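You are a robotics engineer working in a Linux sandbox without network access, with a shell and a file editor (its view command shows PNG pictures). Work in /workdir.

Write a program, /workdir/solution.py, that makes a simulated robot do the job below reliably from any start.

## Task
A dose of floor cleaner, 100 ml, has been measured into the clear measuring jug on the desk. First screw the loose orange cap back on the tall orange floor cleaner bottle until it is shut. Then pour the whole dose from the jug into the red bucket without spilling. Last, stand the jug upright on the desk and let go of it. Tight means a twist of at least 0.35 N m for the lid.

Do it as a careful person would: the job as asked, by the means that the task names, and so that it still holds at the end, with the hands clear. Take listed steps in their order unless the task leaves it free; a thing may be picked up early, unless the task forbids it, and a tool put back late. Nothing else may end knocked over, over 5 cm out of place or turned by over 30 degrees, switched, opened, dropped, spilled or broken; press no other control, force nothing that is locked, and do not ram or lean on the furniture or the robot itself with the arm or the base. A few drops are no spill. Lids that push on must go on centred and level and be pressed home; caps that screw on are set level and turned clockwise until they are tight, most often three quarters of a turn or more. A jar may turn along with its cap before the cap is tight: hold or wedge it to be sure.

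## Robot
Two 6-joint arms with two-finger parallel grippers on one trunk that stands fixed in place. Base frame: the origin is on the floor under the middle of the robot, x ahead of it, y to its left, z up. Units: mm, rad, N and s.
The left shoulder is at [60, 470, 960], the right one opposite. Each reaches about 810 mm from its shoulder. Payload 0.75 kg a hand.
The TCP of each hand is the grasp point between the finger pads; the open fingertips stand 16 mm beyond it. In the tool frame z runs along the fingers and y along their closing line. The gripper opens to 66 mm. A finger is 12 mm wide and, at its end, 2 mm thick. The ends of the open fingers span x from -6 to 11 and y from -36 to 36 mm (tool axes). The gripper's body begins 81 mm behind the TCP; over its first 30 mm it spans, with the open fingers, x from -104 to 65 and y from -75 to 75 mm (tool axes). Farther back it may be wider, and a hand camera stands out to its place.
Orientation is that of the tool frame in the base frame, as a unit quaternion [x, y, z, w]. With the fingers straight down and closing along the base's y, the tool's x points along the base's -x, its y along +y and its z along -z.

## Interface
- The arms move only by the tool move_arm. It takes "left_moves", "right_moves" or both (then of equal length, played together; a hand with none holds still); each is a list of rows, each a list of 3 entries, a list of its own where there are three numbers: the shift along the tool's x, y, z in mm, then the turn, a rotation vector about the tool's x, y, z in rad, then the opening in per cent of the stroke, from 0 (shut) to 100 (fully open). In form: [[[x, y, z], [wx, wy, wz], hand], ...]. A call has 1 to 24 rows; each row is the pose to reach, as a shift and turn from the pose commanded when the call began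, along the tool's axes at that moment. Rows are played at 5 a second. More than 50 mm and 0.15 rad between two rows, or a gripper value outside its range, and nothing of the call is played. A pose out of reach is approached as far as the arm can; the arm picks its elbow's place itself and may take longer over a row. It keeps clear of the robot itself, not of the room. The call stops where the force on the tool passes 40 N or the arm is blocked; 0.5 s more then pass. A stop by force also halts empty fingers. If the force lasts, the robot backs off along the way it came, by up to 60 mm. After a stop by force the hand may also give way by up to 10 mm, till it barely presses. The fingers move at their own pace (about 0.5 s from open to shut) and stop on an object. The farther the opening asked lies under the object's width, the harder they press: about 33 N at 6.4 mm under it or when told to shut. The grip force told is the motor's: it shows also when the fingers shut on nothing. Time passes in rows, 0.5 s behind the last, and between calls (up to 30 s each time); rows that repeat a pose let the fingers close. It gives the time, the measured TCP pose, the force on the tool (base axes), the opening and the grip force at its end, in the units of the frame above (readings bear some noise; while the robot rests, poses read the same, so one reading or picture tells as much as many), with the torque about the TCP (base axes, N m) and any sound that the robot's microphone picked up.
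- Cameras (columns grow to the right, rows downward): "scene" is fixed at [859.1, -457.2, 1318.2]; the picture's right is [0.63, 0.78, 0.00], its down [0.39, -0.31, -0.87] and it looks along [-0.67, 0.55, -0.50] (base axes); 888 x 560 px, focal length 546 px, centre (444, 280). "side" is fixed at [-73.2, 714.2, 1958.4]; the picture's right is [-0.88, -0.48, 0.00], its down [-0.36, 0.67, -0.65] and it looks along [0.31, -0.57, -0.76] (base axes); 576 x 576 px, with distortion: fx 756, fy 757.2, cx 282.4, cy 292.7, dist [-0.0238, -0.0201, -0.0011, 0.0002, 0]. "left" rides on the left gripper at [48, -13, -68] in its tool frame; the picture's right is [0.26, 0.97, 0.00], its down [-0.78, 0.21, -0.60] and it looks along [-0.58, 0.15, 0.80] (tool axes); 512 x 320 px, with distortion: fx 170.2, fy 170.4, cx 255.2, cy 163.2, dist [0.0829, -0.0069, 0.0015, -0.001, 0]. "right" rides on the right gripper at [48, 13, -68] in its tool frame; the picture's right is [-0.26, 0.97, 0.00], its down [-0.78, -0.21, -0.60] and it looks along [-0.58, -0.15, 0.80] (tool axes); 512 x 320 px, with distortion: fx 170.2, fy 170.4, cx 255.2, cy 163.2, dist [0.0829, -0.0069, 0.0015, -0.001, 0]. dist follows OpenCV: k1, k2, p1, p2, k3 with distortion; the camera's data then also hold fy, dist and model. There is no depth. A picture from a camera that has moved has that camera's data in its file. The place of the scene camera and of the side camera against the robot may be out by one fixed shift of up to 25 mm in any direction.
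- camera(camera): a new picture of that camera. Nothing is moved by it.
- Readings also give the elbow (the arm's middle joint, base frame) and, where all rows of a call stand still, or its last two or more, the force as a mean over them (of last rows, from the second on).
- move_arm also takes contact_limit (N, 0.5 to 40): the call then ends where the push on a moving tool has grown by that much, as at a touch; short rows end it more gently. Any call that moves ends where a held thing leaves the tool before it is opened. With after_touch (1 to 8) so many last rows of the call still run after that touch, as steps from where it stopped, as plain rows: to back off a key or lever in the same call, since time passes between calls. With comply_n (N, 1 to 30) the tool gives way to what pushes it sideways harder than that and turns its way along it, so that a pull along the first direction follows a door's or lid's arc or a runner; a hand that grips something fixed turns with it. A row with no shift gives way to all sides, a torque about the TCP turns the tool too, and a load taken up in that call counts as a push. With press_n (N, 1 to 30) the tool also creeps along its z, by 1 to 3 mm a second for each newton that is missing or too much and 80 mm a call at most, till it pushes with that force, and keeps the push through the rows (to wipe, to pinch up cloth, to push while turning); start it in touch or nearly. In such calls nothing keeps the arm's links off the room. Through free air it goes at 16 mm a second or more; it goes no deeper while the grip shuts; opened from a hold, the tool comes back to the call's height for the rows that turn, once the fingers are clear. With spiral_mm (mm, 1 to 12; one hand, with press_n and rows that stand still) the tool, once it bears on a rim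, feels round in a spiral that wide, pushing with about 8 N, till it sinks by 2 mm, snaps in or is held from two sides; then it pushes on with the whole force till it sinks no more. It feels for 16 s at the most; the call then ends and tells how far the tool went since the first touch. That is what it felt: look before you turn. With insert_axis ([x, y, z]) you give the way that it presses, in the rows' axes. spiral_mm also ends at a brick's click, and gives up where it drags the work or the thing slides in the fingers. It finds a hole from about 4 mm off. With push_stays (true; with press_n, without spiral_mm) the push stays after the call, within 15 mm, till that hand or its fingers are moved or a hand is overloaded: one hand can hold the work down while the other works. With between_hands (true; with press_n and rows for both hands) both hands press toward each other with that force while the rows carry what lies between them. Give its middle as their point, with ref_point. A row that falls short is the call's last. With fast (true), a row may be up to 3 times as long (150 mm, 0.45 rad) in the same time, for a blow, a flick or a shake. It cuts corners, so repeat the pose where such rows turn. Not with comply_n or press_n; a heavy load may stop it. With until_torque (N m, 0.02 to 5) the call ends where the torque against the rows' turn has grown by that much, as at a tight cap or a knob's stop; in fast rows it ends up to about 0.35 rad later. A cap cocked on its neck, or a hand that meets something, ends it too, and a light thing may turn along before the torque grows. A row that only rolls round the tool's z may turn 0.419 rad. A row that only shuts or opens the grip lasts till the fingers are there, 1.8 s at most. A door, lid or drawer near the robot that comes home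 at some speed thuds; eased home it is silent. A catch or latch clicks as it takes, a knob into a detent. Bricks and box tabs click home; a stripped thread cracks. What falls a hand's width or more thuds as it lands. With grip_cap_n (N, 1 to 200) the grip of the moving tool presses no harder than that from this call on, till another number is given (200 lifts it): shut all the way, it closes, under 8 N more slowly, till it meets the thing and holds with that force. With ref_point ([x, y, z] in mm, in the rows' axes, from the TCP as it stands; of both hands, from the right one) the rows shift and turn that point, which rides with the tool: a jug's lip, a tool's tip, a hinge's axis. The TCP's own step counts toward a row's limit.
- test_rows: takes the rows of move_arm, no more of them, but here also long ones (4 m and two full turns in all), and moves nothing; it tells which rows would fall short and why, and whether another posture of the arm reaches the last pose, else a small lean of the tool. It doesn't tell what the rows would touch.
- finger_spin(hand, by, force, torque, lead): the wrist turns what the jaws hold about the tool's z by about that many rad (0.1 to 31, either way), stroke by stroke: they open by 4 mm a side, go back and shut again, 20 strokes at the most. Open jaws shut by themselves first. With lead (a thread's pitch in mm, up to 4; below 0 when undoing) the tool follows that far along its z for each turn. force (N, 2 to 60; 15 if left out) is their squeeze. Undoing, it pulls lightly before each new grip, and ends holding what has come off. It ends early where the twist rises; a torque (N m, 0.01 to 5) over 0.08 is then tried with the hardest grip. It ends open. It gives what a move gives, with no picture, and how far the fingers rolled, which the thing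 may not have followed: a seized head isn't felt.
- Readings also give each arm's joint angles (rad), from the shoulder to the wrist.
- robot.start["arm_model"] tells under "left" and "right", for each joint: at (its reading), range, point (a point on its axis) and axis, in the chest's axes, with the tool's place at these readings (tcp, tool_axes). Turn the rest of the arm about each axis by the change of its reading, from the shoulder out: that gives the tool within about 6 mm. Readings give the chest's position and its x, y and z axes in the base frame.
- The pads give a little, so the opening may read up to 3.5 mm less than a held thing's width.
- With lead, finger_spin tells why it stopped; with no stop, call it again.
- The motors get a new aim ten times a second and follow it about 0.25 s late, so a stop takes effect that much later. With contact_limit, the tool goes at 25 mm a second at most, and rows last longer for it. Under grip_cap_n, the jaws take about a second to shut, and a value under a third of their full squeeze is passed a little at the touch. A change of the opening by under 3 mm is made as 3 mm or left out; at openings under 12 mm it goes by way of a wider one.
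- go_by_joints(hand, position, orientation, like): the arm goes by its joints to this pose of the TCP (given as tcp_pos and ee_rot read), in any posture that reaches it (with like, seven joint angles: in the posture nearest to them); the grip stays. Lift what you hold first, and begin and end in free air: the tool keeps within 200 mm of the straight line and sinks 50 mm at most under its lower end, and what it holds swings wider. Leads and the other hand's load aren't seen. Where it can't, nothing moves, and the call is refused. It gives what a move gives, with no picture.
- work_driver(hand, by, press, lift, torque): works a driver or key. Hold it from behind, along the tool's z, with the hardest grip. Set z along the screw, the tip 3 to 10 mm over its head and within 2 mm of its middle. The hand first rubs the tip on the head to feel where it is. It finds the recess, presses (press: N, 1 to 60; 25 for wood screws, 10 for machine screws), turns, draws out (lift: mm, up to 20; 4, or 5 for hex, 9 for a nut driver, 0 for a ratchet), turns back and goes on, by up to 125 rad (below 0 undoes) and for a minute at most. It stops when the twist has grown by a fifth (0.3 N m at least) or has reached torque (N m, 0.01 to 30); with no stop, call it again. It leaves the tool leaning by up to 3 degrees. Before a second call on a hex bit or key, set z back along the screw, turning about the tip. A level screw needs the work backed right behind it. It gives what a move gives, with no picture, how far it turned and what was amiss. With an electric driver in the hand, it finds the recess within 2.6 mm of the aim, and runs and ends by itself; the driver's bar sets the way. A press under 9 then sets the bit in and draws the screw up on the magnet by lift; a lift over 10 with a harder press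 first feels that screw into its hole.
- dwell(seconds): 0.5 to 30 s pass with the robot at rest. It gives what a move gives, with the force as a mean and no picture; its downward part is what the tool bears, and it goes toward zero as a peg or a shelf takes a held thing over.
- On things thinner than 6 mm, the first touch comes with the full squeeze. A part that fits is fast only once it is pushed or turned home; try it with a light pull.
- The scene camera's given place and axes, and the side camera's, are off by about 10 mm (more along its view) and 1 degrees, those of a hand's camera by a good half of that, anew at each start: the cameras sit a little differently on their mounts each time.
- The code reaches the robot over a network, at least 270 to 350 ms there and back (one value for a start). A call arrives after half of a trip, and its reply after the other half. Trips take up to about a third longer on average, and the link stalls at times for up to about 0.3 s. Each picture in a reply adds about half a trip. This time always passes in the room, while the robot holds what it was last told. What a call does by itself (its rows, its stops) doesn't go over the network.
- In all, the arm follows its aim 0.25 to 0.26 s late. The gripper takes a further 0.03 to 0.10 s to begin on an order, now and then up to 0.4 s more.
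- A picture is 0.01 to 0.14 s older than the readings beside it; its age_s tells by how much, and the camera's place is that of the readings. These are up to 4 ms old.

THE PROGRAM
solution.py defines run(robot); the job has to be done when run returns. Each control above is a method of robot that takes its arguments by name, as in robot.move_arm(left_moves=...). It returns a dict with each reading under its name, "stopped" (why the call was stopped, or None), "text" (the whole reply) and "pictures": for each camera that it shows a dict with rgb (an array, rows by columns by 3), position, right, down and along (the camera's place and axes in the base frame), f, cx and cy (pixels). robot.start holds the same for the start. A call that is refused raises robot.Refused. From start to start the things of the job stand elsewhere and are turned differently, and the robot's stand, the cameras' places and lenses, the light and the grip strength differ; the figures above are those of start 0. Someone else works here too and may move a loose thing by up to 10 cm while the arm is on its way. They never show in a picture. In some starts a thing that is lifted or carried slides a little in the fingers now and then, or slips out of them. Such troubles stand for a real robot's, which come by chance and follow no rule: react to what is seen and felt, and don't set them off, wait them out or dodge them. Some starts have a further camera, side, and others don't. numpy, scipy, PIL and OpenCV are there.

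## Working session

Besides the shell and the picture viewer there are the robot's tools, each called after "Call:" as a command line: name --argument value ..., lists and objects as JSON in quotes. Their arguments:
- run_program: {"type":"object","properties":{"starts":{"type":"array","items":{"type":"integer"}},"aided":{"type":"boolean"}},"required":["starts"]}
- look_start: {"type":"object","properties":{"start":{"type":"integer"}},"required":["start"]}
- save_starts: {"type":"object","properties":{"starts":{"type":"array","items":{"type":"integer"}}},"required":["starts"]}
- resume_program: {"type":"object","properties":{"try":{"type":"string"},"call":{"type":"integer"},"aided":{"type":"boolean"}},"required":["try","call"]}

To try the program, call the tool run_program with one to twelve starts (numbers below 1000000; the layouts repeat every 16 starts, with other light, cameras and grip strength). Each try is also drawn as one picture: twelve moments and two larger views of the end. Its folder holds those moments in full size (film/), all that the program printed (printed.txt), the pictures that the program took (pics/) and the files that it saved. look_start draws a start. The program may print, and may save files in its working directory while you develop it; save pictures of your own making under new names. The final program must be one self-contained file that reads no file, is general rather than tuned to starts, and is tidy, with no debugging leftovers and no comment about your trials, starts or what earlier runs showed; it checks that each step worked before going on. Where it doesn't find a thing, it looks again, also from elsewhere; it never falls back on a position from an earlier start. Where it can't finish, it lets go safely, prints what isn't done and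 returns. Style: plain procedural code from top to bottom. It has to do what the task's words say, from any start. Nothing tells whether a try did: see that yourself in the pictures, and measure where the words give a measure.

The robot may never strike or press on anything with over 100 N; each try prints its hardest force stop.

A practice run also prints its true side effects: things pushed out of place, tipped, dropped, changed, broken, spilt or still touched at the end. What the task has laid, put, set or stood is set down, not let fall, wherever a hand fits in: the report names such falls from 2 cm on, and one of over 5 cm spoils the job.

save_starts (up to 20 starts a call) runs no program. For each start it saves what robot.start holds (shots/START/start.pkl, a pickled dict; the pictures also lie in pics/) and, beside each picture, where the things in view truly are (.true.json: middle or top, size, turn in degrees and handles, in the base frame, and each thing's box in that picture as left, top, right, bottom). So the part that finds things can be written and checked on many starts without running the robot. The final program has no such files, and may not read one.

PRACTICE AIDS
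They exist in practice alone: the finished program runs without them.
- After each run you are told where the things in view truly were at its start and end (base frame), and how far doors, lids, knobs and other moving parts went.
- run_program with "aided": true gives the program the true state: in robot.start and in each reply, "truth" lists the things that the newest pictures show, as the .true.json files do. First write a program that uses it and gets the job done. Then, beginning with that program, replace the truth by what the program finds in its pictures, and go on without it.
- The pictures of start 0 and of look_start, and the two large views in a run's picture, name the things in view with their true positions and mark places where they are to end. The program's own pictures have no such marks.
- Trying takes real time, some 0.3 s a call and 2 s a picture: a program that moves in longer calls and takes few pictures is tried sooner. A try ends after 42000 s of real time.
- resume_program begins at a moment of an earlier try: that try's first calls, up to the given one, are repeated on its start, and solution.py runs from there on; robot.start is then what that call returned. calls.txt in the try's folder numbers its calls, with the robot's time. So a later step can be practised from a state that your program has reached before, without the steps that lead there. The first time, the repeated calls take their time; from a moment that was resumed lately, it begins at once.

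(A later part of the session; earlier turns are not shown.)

View /workdir/dev/v.png

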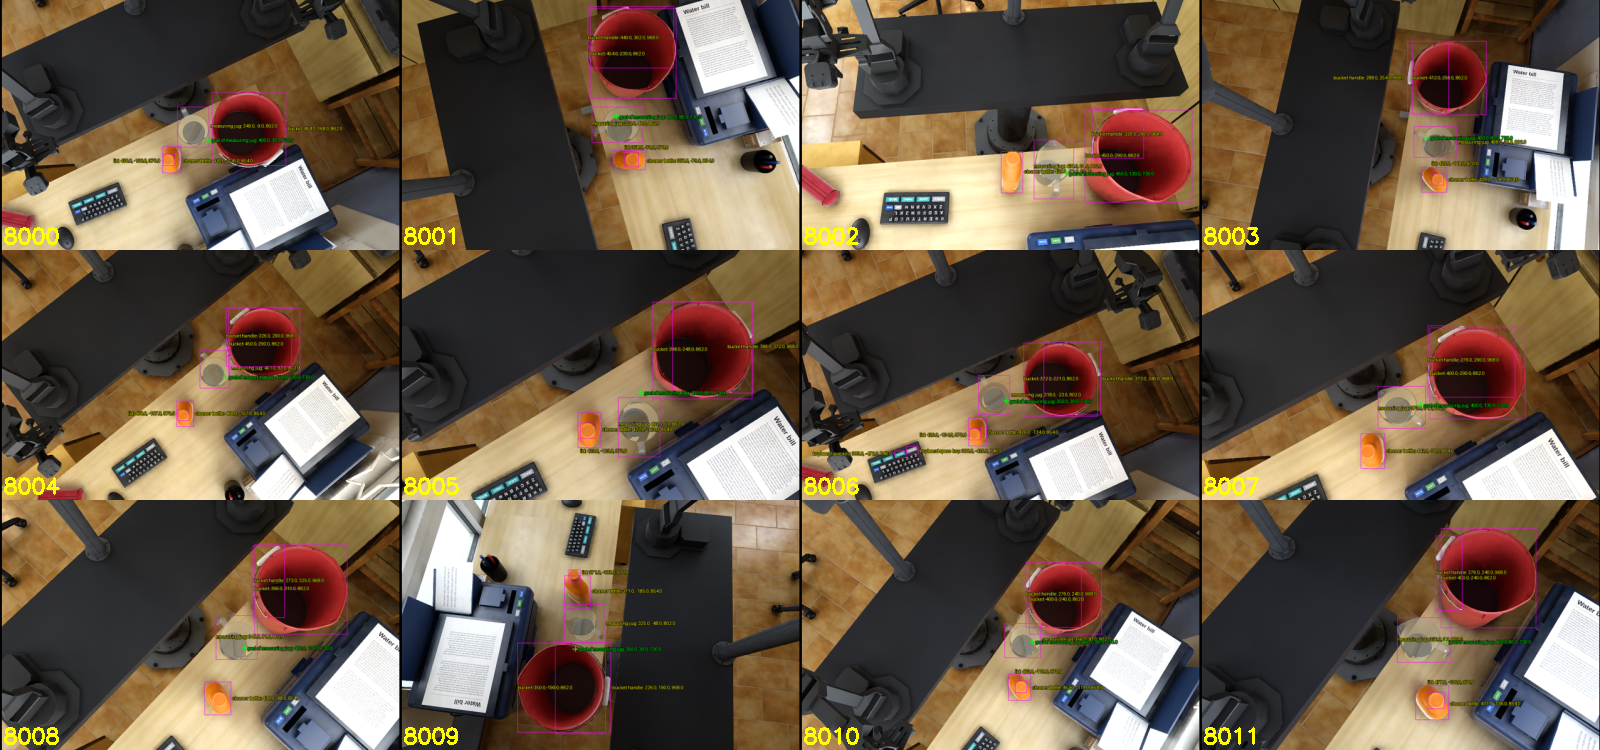

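Call:
run_program --starts '[8012,8013,8014,8015]'

```text
start 8012: the program ran to its end; ended at 506 s after 271 calls; force stops 0; side effects: none; picture: runs/055_start8012/film.png
truly, at the start (base frame, mm): cleaner bottle middle [539.0, -165.0, 854.0], turned 63.0 degrees; measuring jug middle [395.0, 40.0, 802.0], turned 180.0 degrees; bucket middle [450.0, 240.0, 862.0], turned -90.0 degrees; office desk top [450.0, 80.0, 730.0], turned -90.0 degrees; bucket handle middle [326.0, 240.0, 968.0], turned to 93.0 degrees (shut 93.0, open -93.0)
truly, at the end (base frame, mm): cleaner bottle middle [510.0, -159.0, 854.0], turned 136.0 degrees; measuring jug middle [405.0, 38.0, 802.0], turned 171.0 degrees; bucket middle [450.0, 240.0, 862.0], turned -90.0 degrees; office desk top [450.0, 80.0, 730.0], turned -90.0 degrees; bucket handle middle [326.0, 240.0, 968.0], turned to 93.0 degrees (shut 93.0, open -93.0); lid middle [510.0, -159.0, 970.0], turned -38.0 degrees
truly, parts that move: bucket handle turns from 93 (shut) to -93 (open) degrees: 93 at the start, 93 to 93 on the way, 93 at the end; printer scan key slides from 0 (shut) to 2 (open) mm: -0 at the start, -0 to -0 on the way, -0 at the end; printer copy key slides from 0 (shut) to 2 (open) mm: -0 at the start, -0 to -0 on the way, -0 at the end; printer power key slides from 0 (shut) to 2 (open) mm: -0 at the start, -0 to -0 on the way, -0 at the end; keyboard space key slides from 0 (shut) to 2 (open) mm: -0 at the start, -0 to -0 on the way, -0 at the end; ink hatch turns from 0 (shut) to 95 (open) degrees: -0 at the start, -0 to -0 on the way, -0 at the end; keyboard z key slides from 0 (shut) to 2 (open) mm: -0 at the start, -0 to -0 on the way, -0 at the end; keyboard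 a key slides from 0 (shut) to 2 (open) mm: -0 at the start, -0 to -0 on the way, -0 at the end
The cap is tight, the dose is in the bucket and the jug stands on the desk.

start 8013: the program ran to its end; ended at 910 s after 467 calls; force stops 0; side effects: none; picture: runs/055_start8013/film.png
truly, at the start (base frame, mm): cleaner bottle middle [386.0, -197.0, 854.0], turned -141.0 degrees; measuring jug middle [295.0, -10.0, 802.0], turned 180.0 degrees; bucket middle [340.0, 200.0, 862.0], turned 5.0 degrees; office desk top [350.0, 30.0, 730.0], turned -90.0 degrees; keyboard save key middle [385.0, -472.0, 746.0], slid to -0.0 (shut 0.0, open 2.0); keyboard print key middle [381.0, -524.0, 746.0], slid to -0.0 (shut 0.0, open 2.0); keyboard space key middle [388.0, -420.0, 746.0], slid to -0.0 (shut 0.0, open 2.0); keyboard v key middle [411.0, -470.0, 746.0], slid to -0.0 (shut 0.0, open 2.0); keyboard b key middle [410.0, -489.0, 746.0], slid to -0.0 (shut 0.0, open 2.0); keyboard c key middle [412.0, -451.0, 746.0], slid to -0.0 (shut 0.0, open 2.0); keyboard n key middle [408.0, -508.0, 746.0], slid to -0.0 (shut 0.0, open 2.0); keyboard x key middle [414.0, -432.0, 746.0], slid to -0.0 (shut 0.0, open 2.0); keyboard m key middle [407.0, -527.0, 746.0], slid to -0.0 (shut 0.0, open 2.0); keyboard z key middle [415.0, -413.0, 746.0], slid to -0.0 (shut 0.0, open 2.0); keyboard g key middle [429.0, -486.0, 746.0], slid to -0.0 (shut 0.0, open 2.0); keyboard f key middle [430.0, -467.0, 746.0], slid to -0.0 (shut 0.0, open 2.0)
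truly, at the end (base frame, mm): cleaner bottle middle [388.0, -191.0, 854.0], turned 141.0 degrees; measuring jug middle [310.0, -16.0, 802.0], turned 167.0 degrees; bucket middle [340.0, 200.0, 862.0], turned 5.0 degrees; office desk top [350.0, 30.0, 730.0], turned -90.0 degrees; lid middle [388.0, -191.0, 970.0], turned 66.0 degrees; bucket handle middle [350.0, 76.0, 968.0], turned to 93.0 degrees (shut 93.0, open -93.0)
truly, parts that move: keyboard save key slides from 0 (shut) to 2 (open) mm: -0 at the start, -0 to -0 on the way, -0 at the end; keyboard print key slides from 0 (shut) to 2 (open) mm: -0 at the start, -0 to -0 on the way, -0 at the end; keyboard space key slides from 0 (shut) to 2 (open) mm: -0 at the start, -0 to -0 on the way, -0 at the end; keyboard v key slides from 0 (shut) to 2 (open) mm: -0 at the start, -0 to -0 on the way, -0 at the end; keyboard b key slides from 0 (shut) to 2 (open) mm: -0 at the start, -0 to -0 on the way, -0 at the end; keyboard c key slides from 0 (shut) to 2 (open) mm: -0 at the start, -0 to -0 on the way, -0 at the end; keyboard n key slides from 0 (shut) to 2 (open) mm: -0 at the start, -0 to -0 on the way, -0 at the end; keyboard x key slides from 0 (shut) to 2 (open) mm: -0 at the start, -0 to -0 on the way, -0 at the end
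Trouble in screwing the cap tight: the capped bottle is not where it was.
Trouble in screwing the cap tight: the capped bottle is not where it was.
Trouble in screwing the cap tight: the capped bottle is not where it was.
Trouble in screwing the cap tight: the capped bottle is not where it was.
The cap is tight, the dose is in the bucket and the jug stands on the desk.

start 8014: the program ran to its end; ended at 523 s after 278 calls; force stops 0; side effects: none; picture: runs/055_start8014/film.png
truly, at the start (base frame, mm): cleaner bottle middle [447.0, -66.0, 854.0], turned 139.0 degrees; measuring jug middle [345.0, 90.0, 802.0], turned 180.0 degrees; bucket middle [406.0, 298.0, 862.0], turned -87.0 degrees; office desk top [400.0, 130.0, 730.0], turned -90.0 degrees; bucket handle middle [282.0, 292.0, 968.0], turned to 93.0 degrees (shut 93.0, open -93.0); keyboard mail key middle [428.0, -476.0, 746.0], slid to -0.0 (shut 0.0, open 2.0); keyboard print key middle [431.0, -424.0, 746.0], slid to -0.0 (shut 0.0, open 2.0); keyboard enter key middle [453.0, -484.0, 746.0], slid to -0.0 (shut 0.0, open 2.0); keyboard back key middle [455.0, -456.0, 746.0], slid to -0.0 (shut 0.0, open 2.0); keyboard m key middle [457.0, -427.0, 746.0], slid to -0.0 (shut 0.0, open 2.0); keyboard save key middle [435.0, -372.0, 746.0], slid to -0.0 (shut 0.0, open 2.0); keyboard n key middle [458.0, -408.0, 746.0], slid to -0.0 (shut 0.0, open 2.0); keyboard l key middle [474.0, -462.0, 746.0], slid to -0.0 (shut 0.0, open 2.0); keyboard k key middle [475.0, -443.0, 746.0], slid to -0.0 (shut 0.0, open 2.0); keyboard b key middle [460.0, -389.0, 746.0], slid to -0.0 (shut 0.0, open 2.0)
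truly, at the end (base frame, mm): cleaner bottle middle [425.0, -85.0, 854.0], turned 146.0 degrees; measuring jug middle [342.0, 85.0, 802.0], turned -172.0 degrees; bucket middle [406.0, 298.0, 862.0], turned -87.0 degrees; office desk top [400.0, 130.0, 730.0], turned -90.0 degrees; bucket handle middle [282.0, 292.0, 968.0], turned to 93.0 degrees (shut 93.0, open -93.0)
truly, parts that move: bucket handle turns from 93 (shut) to -93 (open) degrees: 93 at the start, 93 to 93 on the way, 93 at the end; keyboard mail key slides from 0 (shut) to 2 (open) mm: -0 at the start, -0 to -0 on the way, -0 at the end; keyboard print key slides from 0 (shut) to 2 (open) mm: -0 at the start, -0 to -0 on the way, -0 at the end; keyboard enter key slides from 0 (shut) to 2 (open) mm: -0 at the start, -0 to -0 on the way, -0 at the end; keyboard back key slides from 0 (shut) to 2 (open) mm: -0 at the start, -0 to -0 on the way, -0 at the end; keyboard m key slides from 0 (shut) to 2 (open) mm: -0 at the start, -0 to -0 on the way, -0 at the end; keyboard save key slides from 0 (shut) to 2 (open) mm: -0 at the start, -0 to -0 on the way, -0 at the end; keyboard n key slides from 0 (shut) to 2 (open) mm: -0 at the start, -0 to -0 on the way, -0 at the end
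The cap is tight, the dose is in the bucket and the jug stands on the desk.

start 8015: the program ran to its end; ended at 479 s after 270 calls; force stops 0; side effects: none; picture: runs/055_start8015/film.png
truly, at the start (base frame, mm): cleaner bottle middle [413.0, -154.0, 854.0], turned 56.0 degrees; measuring jug middle [345.0, 40.0, 802.0], turned 180.0 degrees; bucket middle [400.0, 240.0, 862.0], turned -90.0 degrees; office desk top [400.0, 80.0, 730.0], turned -90.0 degrees; bucket handle middle [276.0, 240.0, 968.0], turned to 93.0 degrees (shut 93.0, open -93.0); keyboard print key middle [431.0, -474.0, 746.0], slid to -0.0 (shut 0.0, open 2.0); keyboard mail key middle [428.0, -526.0, 746.0], slid to -0.0 (shut 0.0, open 2.0); keyboard save key middle [435.0, -422.0, 746.0], slid to -0.0 (shut 0.0, open 2.0); keyboard m key middle [457.0, -477.0, 746.0], slid to -0.0 (shut 0.0, open 2.0); keyboard n key middle [458.0, -458.0, 746.0], slid to -0.0 (shut 0.0, open 2.0); keyboard back key middle [455.0, -506.0, 746.0], slid to -0.0 (shut 0.0, open 2.0); keyboard b key middle [460.0, -439.0, 746.0], slid to -0.0 (shut 0.0, open 2.0); keyboard enter key middle [453.0, -534.0, 746.0], slid to -0.0 (shut 0.0, open 2.0); keyboard v key middle [461.0, -420.0, 746.0], slid to -0.0 (shut 0.0, open 2.0); keyboard space key middle [438.0, -370.0, 746.0], slid to -0.0 (shut 0.0, open 2.0); keyboard j key middle [476.0, -474.0, 746.0], slid to -0.0 (shut 0.0, open 2.0)
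truly, at the end (base frame, mm): cleaner bottle middle [439.0, -160.0, 854.0], turned -33.0 degrees; measuring jug middle [349.0, 44.0, 802.0], turned 168.0 degrees; bucket middle [400.0, 240.0, 862.0], turned -90.0 degrees; office desk top [400.0, 80.0, 730.0], turned -90.0 degrees; bucket handle middle [276.0, 240.0, 968.0], turned to 93.0 degrees (shut 93.0, open -93.0); lid middle [439.0, -160.0, 970.0], turned 67.0 degrees
truly, parts that move: bucket handle turns from 93 (shut) to -93 (open) degrees: 93 at the start, 93 to 93 on the way, 93 at the end; keyboard print key slides from 0 (shut) to 2 (open) mm: -0 at the start, -0 to -0 on the way, -0 at the end; keyboard mail key slides from 0 (shut) to 2 (open) mm: -0 at the start, -0 to -0 on the way, -0 at the end; keyboard save key slides from 0 (shut) to 2 (open) mm: -0 at the start, -0 to -0 on the way, -0 at the end; keyboard m key slides from 0 (shut) to 2 (open) mm: -0 at the start, -0 to -0 on the way, -0 at the end; keyboard n key slides from 0 (shut) to 2 (open) mm: -0 at the start, -0 to -0 on the way, -0 at the end; keyboard back key slides from 0 (shut) to 2 (open) mm: -0 at the start, -0 to -0 on the way, -0 at the end; keyboard b key slides from 0 (shut) to 2 (open) mm: -0 at the start, -0 to -0 on the way, -0 at the end
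The cap is tight, the dose is in the bucket and the jug stands on the desk.
```

```bash
cd /workdir; python3 - <<'E'
import glob,os
for run in ('runs/055_start8013','runs/054_start8009'):
    cams=[l.split()[0] for l in open(run+'/calls.txt') if 'camera' in l]
    pics=sorted(os.path.basename(p)[:-4] for p in glob.glob(run+'/pics/*.png') if '000_' not in p)
    print(' '.join(f'{p}={c}' for p,c in list(zip(pics,cams))[19:(75 if '13' in run else 42)] if 'side' not in p))
E
```

```text
141_scene=117 143_right=119 145_right=121 148_right=123 150_right=125 152_right=127 156_left=130 158_left=132 162_scene=135 164_left=137 169_left=142 176_scene=148 178_right=150 189_scene=160 191_right=162 193_right=164 195_right=166 198_right=168 200_right=170 203_left=173 206_left=175 209_scene=178 211_left=180 216_left=185 228_scene=196 230_right=198 244_scene=211 246_right=213 248_right=215 250_right=217 252_right=219 254_right=221 258_left=224 260_left=226 264_scene=229 266_left=231 270_left=235 279_scene=244 281_right=246 294_scene=258 296_right=260 298_right=262 300_right=264 302_right=266 304_right=268 308_left=271 310_left=273
136_right=114 138_right=116 142_left=119 144_left=121 148_scene=124 149_left=125 152_left=128 161_scene=136 163_right=138 165_right=140 169_left=143 171_left=145 175_scene=148 176_left=149 180_left=153 187_scene=159 189_right=161 193_right=165 236_scene=203 238_right=205
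```

```bash
cd /workdir && cmp solution.py dev/solution_final3.py && echo same && wc -l solution.py src/*.py && cat dev/lookfail.py && cat dev/resume2.py && cat dev/pics.py && cat runs/055_start8013/printed.txt
```

```text
same
  1566 solution.py
    83 src/a_math.py
    97 src/b_pic.py
   244 src/c_find.py
   107 src/d_kin.py
   340 src/e_plan.py
   163 src/f_move.py
   190 src/g_look.py
   342 src/h_job.py
  3132 total
exec(open('/workdir/dev/env.py').read())
def pic(run,name):
    d=json.load(open(f'runs/{run}/pics/{name}.json')); d['rgb']=cv2.imread(f'runs/{run}/pics/{name}.png')[...,::-1].copy(); return d
def tool_of(d,hand):
    s=SIDE[hand]; C=np.array([[-.26*s,.97,0],[-.78,-.21*s,-.6],[-.58,-.15*s,.8]]).T
    u,_,vt=np.linalg.svd(np.column_stack([d['right'],d['down'],d['along']])@C.T); R=u@vt
    return np.array(d['position'])-R@[48,13*s,-68],R
def jugspot(x,y,yaw): a=np.radians(yaw)+np.pi; return np.r_[np.array([x,y])+14.7*toward(a)[:2],a]
CASES=[('050_start7004','163_left',{SHUT:[529,-164,np.radians(149)],'bucket':[450,240,0],'jug':jugspot(395,40,180)}),
       ('050_start7004','190_left',{SHUT:[529,-164,np.radians(149)],'bucket':[450,240,0],'jug':jugspot(395,40,180)}),
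       ('050_start7007','147_left',{SHUT:[430,-162,np.radians(-31)],'bucket':[400,240,0],'jug':jugspot(345,40,180)}),
       ('050_start7009','128_right',{SHUT:[357,-79,np.radians(162)],'bucket':[414,252,0],'jug':jugspot(345,40,180)})]
ims=[]
for run,name,T in CASES:
    hand=name.split('_')[1]; d=pic(run,name); p,R=tool_of(d,hand); T={k:np.array(v,float) for k,v in T.items()}
    arm=dict(p=p,R=R,width=66.)
    view=hidden_by(make_view(d),[on_tool(arm,(FINGER+[0,33,0])*[1,s,1]) for s in(-1,1)])
    doubt=variances(10,10,8,.04,.04,.04)
    _fit=fit
    def fit(*a):
        r=_fit(*a); print('  ',{k:np.round(v,2).tolist() for k,v in r[3].items()},np.round(r[0]*[1,1,1,57,57,57],1)); return r
    fix,_,spots=find_things(view,T,(),doubt); fit=_fit
    print(run,name,list(spots))
    ims.append(np.hstack([overlay(view,fix,spots),cv2.cvtColor((view['labelled']*255).astype(np.uint8),cv2.COLOR_GRAY2RGB)]))
cv2.imwrite('dev/v.png',np.vstack([np.hstack(ims[:2]),np.hstack(ims[2:4])])[...,::-1])
def run(robot):
    robot.start['pictures'] = {c: robot.camera(camera=c)['pictures'][c] for c in ('scene', 'left', 'right')}
    try: robot.start['pictures']['side'] = robot.camera(camera='side')['pictures']['side']
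    except Exception: pass
    global put_cap_on, pour_dose, stand_jug
    def put_cap_on(right, left):
        for arm in (right, left): take_new_aim(arm)
    def pour_dose(right, left): pass
    def stand_jug(right, left): pass
    _run(Log(robot))
# pics.py RUN name... : sheet of a try's own pictures
import sys,cv2,json,numpy as np
run=sys.argv[1]; ims=[]
for n in sys.argv[2:]:
    im=cv2.imread(f'{run}/pics/{n}.png'); im=cv2.resize(im,(400,250),interpolation=cv2.INTER_AREA); cv2.putText(im,n,(3,243),0,.6,(0,255,255),2); ims.append(im)
while len(ims)%4: ims.append(ims[0]*0)
cv2.imwrite('dev/v.png',np.vstack([np.hstack(ims[i:i+4]) for i in range(0,len(ims),4)]))
Trouble in screwing the cap tight: the capped bottle is not where it was.
Trouble in screwing the cap tight: the capped bottle is not where it was.
Trouble in screwing the cap tight: the capped bottle is not where it was.
Trouble in screwing the cap tight: the capped bottle is not where it was.
The cap is tight, the dose is in the bucket and the jug stands on the desk.
```

```bash
cd /workdir && cat src/h_job.py
```

```text
# ---------------------------------------------------------------- taking and putting down

def grasp(arm, name, width):
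    """Shut the fingers on a thing of about this width, and note how it sits in them."""
    set_grip(arm, 0)
    if abs(arm['width'] - width) > max(0.2 * width, 3.5):
        raise Failed(f'the fingers missed the {name}')
    p = at_height(arm['things'][name], DESK)
    arm['load'] = dict(name=name, p=(p - arm['p']) @ arm['R'], R=arm['R'].T, width=arm['width'],
                       home=(arm['p'], arm['R']), trail=[])


def check_load(arm):
    if arm['width'] < 0.4 * arm['load']['width']:
        lose_load(arm)


def let_go(arm):
    """Open the fingers only as wide as they came in, so that they push and wedge nothing, and draw them back."""
    arm['load'] = None
    set_grip(arm, arm['opening'])
    glide(arm, backed((arm['p'], arm['R']), 75))


def set_down(arm):
    """Stand what the hand holds on the desk by touch, as it may have slid in the fingers, and let go of it."""
    load, (p, R) = arm['load'], arm['load']['home']
    glide(arm, (p + HOVER[load['name']] * UP, R), step=10, exact=True)
    above = arm['p'][2]
    for _ in range(4):  # the shoulder is first got out of its friction, which would feel like a touch
        if arm['p'][2] > above - 3:
            move(arm, [arm['q'] + [0, 0.008, 0, 0, 0, 0]])
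    if not feel_down(arm, p[2] - 12):
        raise Failed(f"the {load['name']} does not meet the desk")
    let_go(arm)


def retrace(arm):
    """Bring what the hand holds back the way it came, to just above where it stood, and give that way."""
    load = arm['load']
    way = [q for q in load['trail'][::-1]
           if np.linalg.norm(forward(arm['hand'], q)[0] - load['home'][0]) > HOVER[load['name']]]
    try:
        move(arm, way)
    finally:
        load['trail'] = way[nearest(way, arm) + 1:][::-1]
    return way


def shift_load(arm, shift):
    """Carry what the hand has just taken a little way over the desk, and stand it there."""
    things, name, home = arm['things'], arm['load']['name'], arm['load']['home']
    glide(arm, (home[0] + HOVER[name] * UP, home[1]), step=4, exact=True)
    glide(arm, shifted(home, things[name], shift, HOVER[name]), step=6)
    check_load(arm)
    arm['load'].update(home=shifted(home, things[name], shift), trail=[])
    for spots in (things, *(spots for _, spots in arm['memory']['fixed'].values())):
        if name in spots:
            spots[name] = spots[name] + shift
    set_down(arm)


def take_jug(left, plan):
    """Take the jug with the grip that the plan gives for the things, and give that grip."""
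    take_bearings(left)
    gap, _, grip = plan(left['things'])
    if gap < 0:
        raise Failed('there is no room to take the jug')
    set_grip(left, JUG_OPENING)
    approach(left, 'jug', lambda spot: take_pose(spot, grip))
    grasp(left, 'jug', 5)
    left['load'].update(grip=grip, p=-grip['p'] @ grip['R'], R=grip['R'].T)
    return grip


def move_jug_aside(right, left):
    shift_load(left, take_jug(left, plan_jug_shift)['shift'])
    set_grip(left, OPEN)
    survey(right, left, list(left['things']))


def make_room(right, left, bottle):
    """Where the things stand too close for the hands, move the jug aside, and shift and turn the bottle a little."""
    things = right['things']
    gap, _, shift = plan_bottle_shift(things, bottle)
    if gap < 4:
        move_jug_aside(right, left)
        gap, _, shift = plan_bottle_shift(things, bottle)
    if gap < 2:
        raise Failed('there is no room for the hands among the things')
    if shift.any():
        gap, _, R = plan_pinch(things, bottle, BOTTLE_LEANS, shift)
        if gap < 4:
            raise Failed('there is no room to shift the bottle')
        approach(right, bottle, lambda spot: (at_height(spot, DESK + PINCH[bottle]), R), (90, 45))
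        grasp(right, bottle, 35)
        shift_load(right, shift)
        survey(right, left, list(things))


# ---------------------------------------------------------------- the cap

def pick_cap(right):
    things = right['things']
    gap, _, R = plan_cap(things)
    if gap < 2:
        raise Failed('there is no room to pick up the cap')
    approach(right, 'cap', lambda spot: (at_height(spot, DESK + CAP_GRIP), R))
    grasp(right, 'cap', 38)
    right['load']['p'][1] = 0.0
    del things['cap']
    glide(right, backed(right['load']['home'], 90))
    check_load(right)


def find_neck(right, R):
    """Where the neck's top is. The cap in the fingers is measured in the same picture."""
    neck = at_height(right['things']['bottle'], DESK + NECK_TOP)
    travel(right, cap_lookout(neck, R, MOUTH_VIEWS[0]))
    check_load(right)
    check_unmoved(right, right['things'])
    look(right, 'bottle')
    neck = at_height(right['things']['bottle'], DESK + NECK_TOP)
    glide(right, cap_lookout(neck, R, MOUTH_VIEWS[1]), exact=True)
    view, load = hand_view(right), right['load']
    slide = find_slide(view, carried(right, SOLIDS['cap'][0]), right['R'] @ load['R'], 'warm', 0)
    if slide > 6:
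        alarm(right, 'the cap has slid in the fingers')
    load['p'] -= slide * load['R'] @ UP
    mouth = neck + ring(16.5, MOUTH - NECK_TOP)
    shift = find_mouth(hidden_by(view, [carried(right, SOLIDS['cap'][0])], 1), mouth)
    if shift is None:
        raise Failed("the bottle's mouth cannot be seen")
    return neck + shift


def hook_cap(right, R, ahead, neck):
    """Bring the cap down over the neck. False if it stays on top.

    The cap fits closely and tips in the fingers if it is pressed on the rim. So it is tilted and hooked over the neck,
    draws the rocking bottle into line and is levelled."""
    def pose(out, up, tilt):
        return cap_pose(right['load'], R, ahead, neck, out, up, tilt)

    glide(right, pose(*np.add(ABOVE, TOUCHING) / 2), step=2)
    if not feel_down(right, pose(*TOUCHING)[0][2] - 12):
        return False
    neck = neck + (right['p'][2] - pose(*TOUCHING)[0][2]) * UP
    glide(right, pose(*HOOKED), exact=True)
    swing = wrap(heading(pose(*DRAWN)[0] - shoulder('right')) - heading(right['p'] - shoulder('right')))
    follow(right, joint_line([right['q'], right['q'] + [swing, 0, 0, 0, 0, 0]], 0.008)[1:], free=False)
    for way in np.linspace(DRAWN, LEVEL, 7)[1:]:
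        glide(right, pose(*way), step=3)
    for out in CAP_BORE + np.array([2, -4, 8]):
        follow(right, straight('right', pose(out, right['p'][2] - pose(out, 0, 0)[0][2], 0)), free=False)
        feel_down(right, pose(out, -25, 0)[0][2])
        check_load(right)
        if right['p'][2] < pose(out, -12, 0)[0][2]:
            return True
    return False


def put_cap_on(right, left):
    """Pick up the cap and leave it sitting level over the bottle's neck."""
    things = right['things']
    survey(right, left, LOOSE)
    right['memory'].setdefault('jug', things['jug'])
    make_room(right, left, 'bottle')
    pick_cap(right)
    load = right['load']
    gap, _, (R, ahead) = plan_seat(things, load)
    if gap < 0:
        raise Failed('there is no room to put the cap on')
    neck = find_neck(right, cap_pose(load, R, ahead, 0, *ABOVE)[1])
    glide(right, cap_pose(load, R, ahead, neck, *ABOVE), step=10, exact=True)
    way_back = list(load['trail'])
    if not hook_cap(right, R, ahead, neck):
        glide(right, (right['p'] + 30 * UP, right['R']), step=4)
        load['trail'] = way_back
        raise Failed('the cap does not go over the neck')
    things[SHUT] = things.pop('bottle')
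    let_go(right)


def hold_bottle(left):
    gap, _, hold = plan_hold(left['things'], SHUT)
    if gap < 0:
        raise Failed('there is no room for both hands at the bottle')
    approach(left, SHUT, lambda spot: hold_pose(spot, hold), (70, 45))
    set_grip(left, 0)
    if left['width'] < 30:
        raise Failed('the fingers missed the bottle')
    return hold


def stroke(right, rest, turn):
    """Take the cap, turn it clockwise, let go and turn back. Gives how far it went and whether the twist stopped it.

    Turning shakes the other joints loose from their friction, so they are first aimed at the posture rest."""
    set_grip(right, 0)
    if abs(right['width'] - 38.5) > 3.5:
        raise Failed('the fingers missed the cap')
    play(right, [np.r_[(rest + (right['lag_up'] + right['lag_down']) / 2)[:5], right['aim'][5]]])
    before = right['q'][5]
    rows = [[[0, 0, 0.45 * roll], [0, 0, roll], 0] for roll in np.linspace(0, turn, 25)[1:].tolist()]
    reply = right['robot'].move_arm(right_moves=rows, until_torque=TWIST)
    read(right, reply)
    turned = right['q'][5] - before
    right['memory']['turned'] += turned
    if reply['stopped']:
        after_stop(right, reply)
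    else:
        p, R = forward('right', right['aim'])
        right['aim'] = inverse('right', [(p + R @ rows[-1][0], R @ rot(rows[-1][1]))])[0]
    set_grip(right, 56)
    move(right, joint_line([right['q'], np.r_[right['q'][:5], before]], 0.12)[1:])
    return turned, 'torque grew' in (reply['stopped'] or '')


def tighten_cap(right, left):
    """With the bottle held, turn the cap stroke by stroke until a fresh grip on it is stopped by the twist at once."""
    things = right['things']
    survey(right, left, CAPPED)
    if plan_hold(things, SHUT)[0] < 0:
        move_jug_aside(right, left)
    take_bearings(left)
    hold = hold_bottle(left)
    R = forward('right', twist_path(things[SHUT], hold['middle'])[0])[1]
    approach(right, SHUT, lambda spot: (twist_pose(spot)[0], R), (90, 45))
    p = twist_pose(things[SHUT])[0]
    glide(right, (p, R), exact=True)
    rest, stopped = inverse('right', [(p - 3 * UP, right['R'])])[0], False
    for _ in range(7):
        turned, stopped = stroke(right, rest, STROKE / 2 if stopped else STROKE)
        if stopped and turned < 0.35:
            break
    else:
        raise Failed('the cap does not get tight')
    if right['memory']['turned'] < 4.2:
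        raise Failed('the cap is stuck before it is home')
    go_clear(right)
    go_clear(left)


# ---------------------------------------------------------------- the jug

def check_jug(left):
    """Look at the jug in the hand. Gives how low the dose lies, which tells of a slide, and how blue its floor is."""
    check_load(left)
    view, inside = hand_view(left), carried(left, JUG_INSIDE)
    low = find_slide(view, inside[np.argsort(inside[:, 2])[:DOSE]], left['R'] @ left['load']['R'], 'blue', 9)
    uv = project(view, carried(left, np.vstack([ring(radius, 8, n=radius) for radius in range(10, 51, 10)])))
    navy = np.where(sample(view['clear'], uv) > 0.5, sample(cv2.blur(view['navy'], (5, 5)), uv), -1)
    return low, np.percentile(navy, 92)


def pour_dose(right, left):
    """Empty the jug into the bucket and bring it back over its place on the desk."""
    survey(right, left, CAPPED)
    if plan_jug(left['things'])[0] < 3:
        make_room(right, left, SHUT)
    grip = take_jug(left, plan_jug)
    gap, _, stations = plan_pour(left['things'], grip)
    if gap < 0:
        raise Failed('there is no room to carry the jug to the bucket')
    carry, pour = stations
    at_first, blue = check_jug(left)
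    glide(left, jug_poses(grip, carry[:1])[0], step=4)
    for part, step in ((carry[:3], 12), (carry[2:], 16), (pour[:2], 16), (pour[1:], 6)):
        check_unmoved(left, ['bucket'])
        slide = check_jug(left)[0] - at_first
        if slide > 21:
            alarm(left, 'the jug has slid in the fingers')
        poses = jug_poses(dict(grip, p=grip['p'] + max(slide, 0) * UP), part)
        move(left, inverse('left', line([(left['p'], left['R']), *poses[1:]], step, step / 280))[1:])
    way = []
    for seconds in (6, 20):
        move(left, way[::-1])
        left['robot'].dwell(seconds=seconds)
        way = retrace(left)
        if check_jug(left)[1] < blue - 0.03:
            return
    raise Failed('the jug is not empty')


def stand_jug(right, left):
    """Set the jug down clear of the desk's edge, take the hand away and see that it stands."""
    if left['load']:
        shift_load(left, plan_jug_back(left['things'], left['load']['grip'], left['memory']['jug']))
    park(left)
    for camera, (fix, spots) in left['memory']['fixed'].items():
        if 'jug' in spots and jug_stands(placed(fixed_view(left, camera), fix), spots['jug']):
            return
    for arm in (right, left):
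        travel(arm, lookout(arm, arm['things']['jug'], 0.0))
        view = hand_view(arm)
        park(arm)
        if jug_stands(view, arm['things']['jug']):
            return
    raise Failed('the jug cannot be seen standing on the desk')


# ---------------------------------------------------------------- the whole job

def go_clear(arm):
    """Put back what the hand holds, or just open it, and park the arm. What can't go back is set down where it is."""
    for attempt in range(4):
        try:
            if arm['load'] and attempt < 2:
                retrace(arm)
                set_down(arm)
            elif arm['load']:
                feel_down(arm, arm['load']['home'][0][2] - 12)
                let_go(arm)
            elif arm['p'][2] < DESK + 340:
                let_go(arm)
            park(arm)
            set_grip(arm, OPEN)
            return
        except (Failed, arm['robot'].Refused) as trouble:
            print(f"The {arm['hand']} arm is not clear yet: {trouble}.")


def run(robot):
    """Do the steps in their order. After any trouble the hands are cleared and the step begins anew with a look."""
    right, left = make_arms(robot)
    steps = [(put_cap_on, 'putting the cap on'), (tighten_cap, 'screwing the cap tight'),
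             (pour_dose, 'pouring the dose'), (stand_jug, 'standing the jug on the desk')]
    for k, (step, words) in enumerate(steps):
        for attempt in range(5):
            right['memory']['attempt'] = attempt
            try:
                step(right, left)
                break
            except (Failed, robot.Refused, ValueError) as trouble:
                print(f'Trouble in {words}: {trouble}.')
                go_clear(right)
                go_clear(left)
        else:
            print('Not done:', '; '.join(words for _, words in steps[k:]))
            return
    print('The cap is tight, the dose is in the bucket and the jug stands on the desk.')
```

```bash
cd /workdir && cat src/g_look.py
```

```text
# ---------------------------------------------------------------- looking

LOOSE, CAPPED = ('bucket', 'bottle', 'jug', 'cap'), ('bucket', SHUT, 'jug')
FIXED_DOUBT = variances(0.01, 0.01, 15, 0.015, 0.015, 1e-5)
MOUNT_DOUBT = variances(5, 5, 5, 0.008, 0.008, 0.008)
BIAS_WANDER = variances(0.003, 0.003, 0.003, 0.006, 0.006, 0.006)
FINGER = np.array([[-0.9, 0, 12.4], [8.9, 0, 12.4], [8.9, 2, 12.4],
                   [22, 25, -48], [-21, 5, -48], [28, 5, -48], [-21, 25, -48]])
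CORNERS = unit(np.array([d for d in product((-1, 0, 1), repeat=3) if any(d)]))


def on_tool(arm, points):
    return arm['p'] + np.asarray(points, float) @ arm['R'].T


def carried(arm, points):
    """Where these points of the thing in the hand are."""
    return on_tool(arm, arm['load']['p'] + points @ arm['load']['R'].T)


def remounted(view, arm, mount):
    """The view with its camera shifted by mount[:3] and turned by mount[3:], in tool axes."""
    return placed(view, np.r_[arm['R'] @ mount[:3], arm['R'] @ mount[3:]])


def fit_mount(arm, view):
    """Where the hand's camera truly sits, from the edges of the open fingers."""
    h, points, ahead = arm['width'] / 2, [], []
    for s in (-1, 1):
        back, middle, front = np.array([[x, s * (h + y), 12.4] for x, y in ((8.9, 1.9), (8.9, 0.15), (-0.9, 0.15))])
        for a, b, n in ((back + [6.6, s * 11.7, -30], back, 24), (middle, front, 12),
                        (front, front + [-9.9, s * 2.4, -30], 24)):
            points.append(np.linspace(0.88 * a + 0.12 * b, 0.12 * a + 0.88 * b, n))
            ahead.append(points[-1] - s * unit(b - a))
    points = on_tool(arm, np.vstack(points))
    normal = normals(project(view, points), project(view, on_tool(arm, np.vstack(ahead))))
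    shifts = np.array(list(product(np.arange(-16, 16.1, 1.33), repeat=3)))
    uv = project(view, points[::2] - (shifts @ arm['R'].T)[:, None])
    step = sample(view['dark'], uv - 3 * normal[::2]) - sample(view['dark'], uv + 3 * normal[::2])
    score, fits = np.clip(step, -0.12, 0.2).mean(1), []

    def misses(mount):
        return ((project(remounted(view, arm, mount), points) - edge) * normal).sum(1)

    for _ in range(6):
        mount = np.r_[shifts[score.argmax()], 0, 0, 0]
        score[np.linalg.norm((shifts - mount[:3]) * [1, 1, 0.6], axis=1) < 4] = -1
        for span in (4, 3, 2, 2):
            edge, weight = find_edges(view, project(remounted(view, arm, mount), points), normal, span, 'dark')
            mount = solve(lambda mount: misses(mount) * weight / 0.3, mount, np.zeros(6), MOUNT_DOUBT)[0]
        matched = np.mean((np.abs(misses(mount)) < 0.7) & (weight > 0))
        fits.append((matched - 0.01 * np.sum(mount ** 2 / np.diag(MOUNT_DOUBT)), mount))
    return max(fits, key=itemgetter(0))[1]


def ball_parts(arm, margin=0.0):
    centres, radii = balls_of(arm)
    return list(centres[0, :, None] + (radii[:, None, None] + margin) * CORNERS)


def hand_view(arm):
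    """A new picture of the hand's camera, with the fingers and the other arm marked as hiding."""
    hand = arm['hand']
    picture = arm['robot'].camera(camera=hand)['pictures'][hand]
    turn = arm['R'] @ forward(hand, arm['q'] - arm['bias'])[1].T
    position = arm['p'] + turn @ np.subtract(picture['position'], arm['reply'][hand + '_tcp_pos'])
    picture = dict(picture, position=position, **{axis: turn @ picture[axis] for axis in ('right', 'down', 'along')})
    if arm['width'] > OPEN - 1 and len(arm['backdrops']) < 8:
        arm['backdrops'].append(picture['rgb'])
        arm['mount'] = fit_mount(arm, make_view(dict(picture, rgb=np.mean(arm['backdrops'], 0))))
    view = remounted(make_view(picture), arm, arm['mount'])
    parts = [on_tool(arm, (FINGER + [0, arm['width'] / 2, 0]) * [1, s, 1]) for s in (-1, 1)]
    parts += [part for part in ball_parts(arm['other']) if (part[0] - view['p']) @ view['R'][:, 2] > 60]
    return hidden_by(view, parts)


def note(arm, view, spots, shift=0.0):
    """Note where the things are in this view. The jug's heading goes by all views since the last survey."""
    if 'jug' in spots:
        arm['memory']['votes'] += handle_votes(view, spots)
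    arm['things'].update({name: spot + shift for name, spot in spots.items()})
    if 'jug' in spots:
        arm['things']['jug'][2] = jug_heading(arm['memory']['votes'])[0]


def look(arm, needed=None, wanted=(), adrift=1.0):
    """Look with the hand's camera, and correct the joints' bias and the things' spots by a Kalman step.

    The known things may all be adrift together by so many mm. Gives the names of the things seen."""
    things, (p, R) = arm['things'], forward(arm['hand'], np.vstack([arm['q'], arm['q'] + 1e-4 * np.eye(6)]))
    held = SOLIDS[arm['load']['name']] if arm['load'] else []
    view = hidden_by(hand_view(arm), [carried(arm, part) for part in held], 0)
    turns = rot_vector(R[1:] @ R[0].T)
    motion = 1e4 * np.hstack([p[1:] - p[0] + np.cross(turns, view['p'] - p[0]), turns]).T
    doubt, drift = arm['doubt'] + BIAS_WANDER, variances(adrift, adrift, 0.5, 0.001, 0.001, 0.001)
    before = motion @ doubt @ motion.T + drift
    fix, after, spots = find_things(view, {name: things[name] for name in things if name not in wanted}, wanted, before)
    if needed and needed not in spots:
        raise Failed(f'the {needed} is not where it was')
    note(arm, placed(view, fix), spots)
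    shift, gain = at_height(drift @ np.linalg.solve(before, fix), 0), doubt @ motion.T @ np.linalg.inv(before)
    things.update({name: spot - shift for name, spot in things.items()})
    arm['bias'], arm['aim'] = arm['bias'] + gain @ fix, arm['aim'] + gain @ fix
    arm['doubt'] = doubt - gain @ (before - after) @ gain.T
    read(arm, arm['reply'])
    return set(spots)


def fixed_view(arm, camera):
    view = make_view(arm['robot'].camera(camera=camera)['pictures'][camera])
    return hidden_by(view, ball_parts(arm, 8) + ball_parts(arm['other'], 8), 1)


def alarm(arm, words):
    """Begin the step anew for what a picture seems to show, unless it has twice been looked into already."""
    arm['memory']['alarms'].append(words)
    if arm['memory']['alarms'].count(words) <= 2:
        raise Failed(words)


def check_unmoved(arm, names):
    """Make sure, as far as the fixed cameras see, that these things still stand where they did at the last survey."""
    names, shifts = set(names), level_shifts(111, 3)
    near = np.linalg.norm(shifts, axis=1) < 10
    for camera, (fix, spots) in arm['memory']['fixed'].items():
        view = placed(fixed_view(arm, camera), fix) if names & set(spots) else None
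        for name in names & set(spots):
            tall = [part for other in spots if name in LOW and other not in LOW for part in solid(other, spots[other])]
            filled, clear = fill(hidden_by(view, tall, 0), name, spots[name], shifts)
            if clear[near].min() > 0.4:
                names.remove(name)
                if filled.max() > max(1.15 * filled[near].max() + 0.1, 0.4):
                    alarm(arm, f'the {name} has been moved')


def lookout(arm, target, aside):
    """A high pose from which the hand's camera has the target ahead of its fingers."""
    outward = target[:2] - shoulder(arm['hand'])[:2]
    back = np.clip(np.linalg.norm(outward) - 400, 40, 240)
    return at_height(target[:2] - back * unit(outward), 1120), hand_down(heading(outward) + aside, back / 550)


def survey(right, left, names):
    """Find these things with the fixed cameras, then from above with the right hand's, from several places."""
    things, memory = right['things'], right['memory']
    for arm in (left, right):
        park(arm)
        arm['doubt'] = 0.9 * arm['doubt'] + 0.1 * BIAS_DOUBT
    memory.update(votes=np.zeros(len(HEADINGS)), fixed={})
    things.clear()
    for camera in ('side', 'scene'):
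        if camera in right['robot'].start['pictures']:
            view = fixed_view(right, camera)
            fix, _, spots = find_things(view, {}, names, FIXED_DOUBT)
            memory['fixed'] = {camera: (fix, spots), **memory['fixed']}
            apart = [at_height(things[name] - spots[name], 0) for name in spots if name in things]
            note(right, placed(view, fix), spots, np.median(apart, 0) if len(apart) > 1 else 0.0)
    unseen = set(names)
    for attempt, aside in enumerate((0.0, -0.3, 0.5, -0.6, 0.0, 0.0, 0.0)):
        spots = sorted((things[name] for name in unseen or ['jug'] if name in things), key=itemgetter(1))
        target = spots[0] if spots and attempt < 4 else np.array([380.0, 200.0 * (attempt % 3) - 280])
        travel(right, lookout(right, target, aside))
        wanted = [name for name in unseen if name not in things or attempt > 3]
        unseen -= look(right, wanted=wanted, adrift=20 if unseen == set(names) else 4)
        if attempt and not unseen and jug_heading(memory['votes'])[1] > 6 - 0.8 * attempt:
            return
    raise Failed(f"the {' and the '.join(sorted(unseen)) or 'handle of the jug'} cannot be found")


def take_bearings(left):
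    """Bring the left hand over the things, to learn the bias of its joints before it goes in among them."""
    park(left['other'])
    for aside in (0.5, 0.0):
        travel(left, lookout(left, left['things']['jug'], aside))
        look(left)


def approach(arm, name, pose_at, distances=(110, 45)):
    """Close in along the tool's axis on the pose that pose_at gives for a thing's spot, looking on the way.

    Each attempt at a step looks from slightly different distances."""
    things, distances = arm['things'], np.multiply(distances, 1 - 0.1 * (arm['memory']['attempt'] % 3))
    travel(arm, backed(pose_at(things[name]), distances[0]))
    check_unmoved(arm, things)
    for distance in (distances[1], 12):
        look(arm, name)
        glide(arm, backed(pose_at(things[name]), distance), exact=True)
    glide(arm, pose_at(things[name]), step=4)
```

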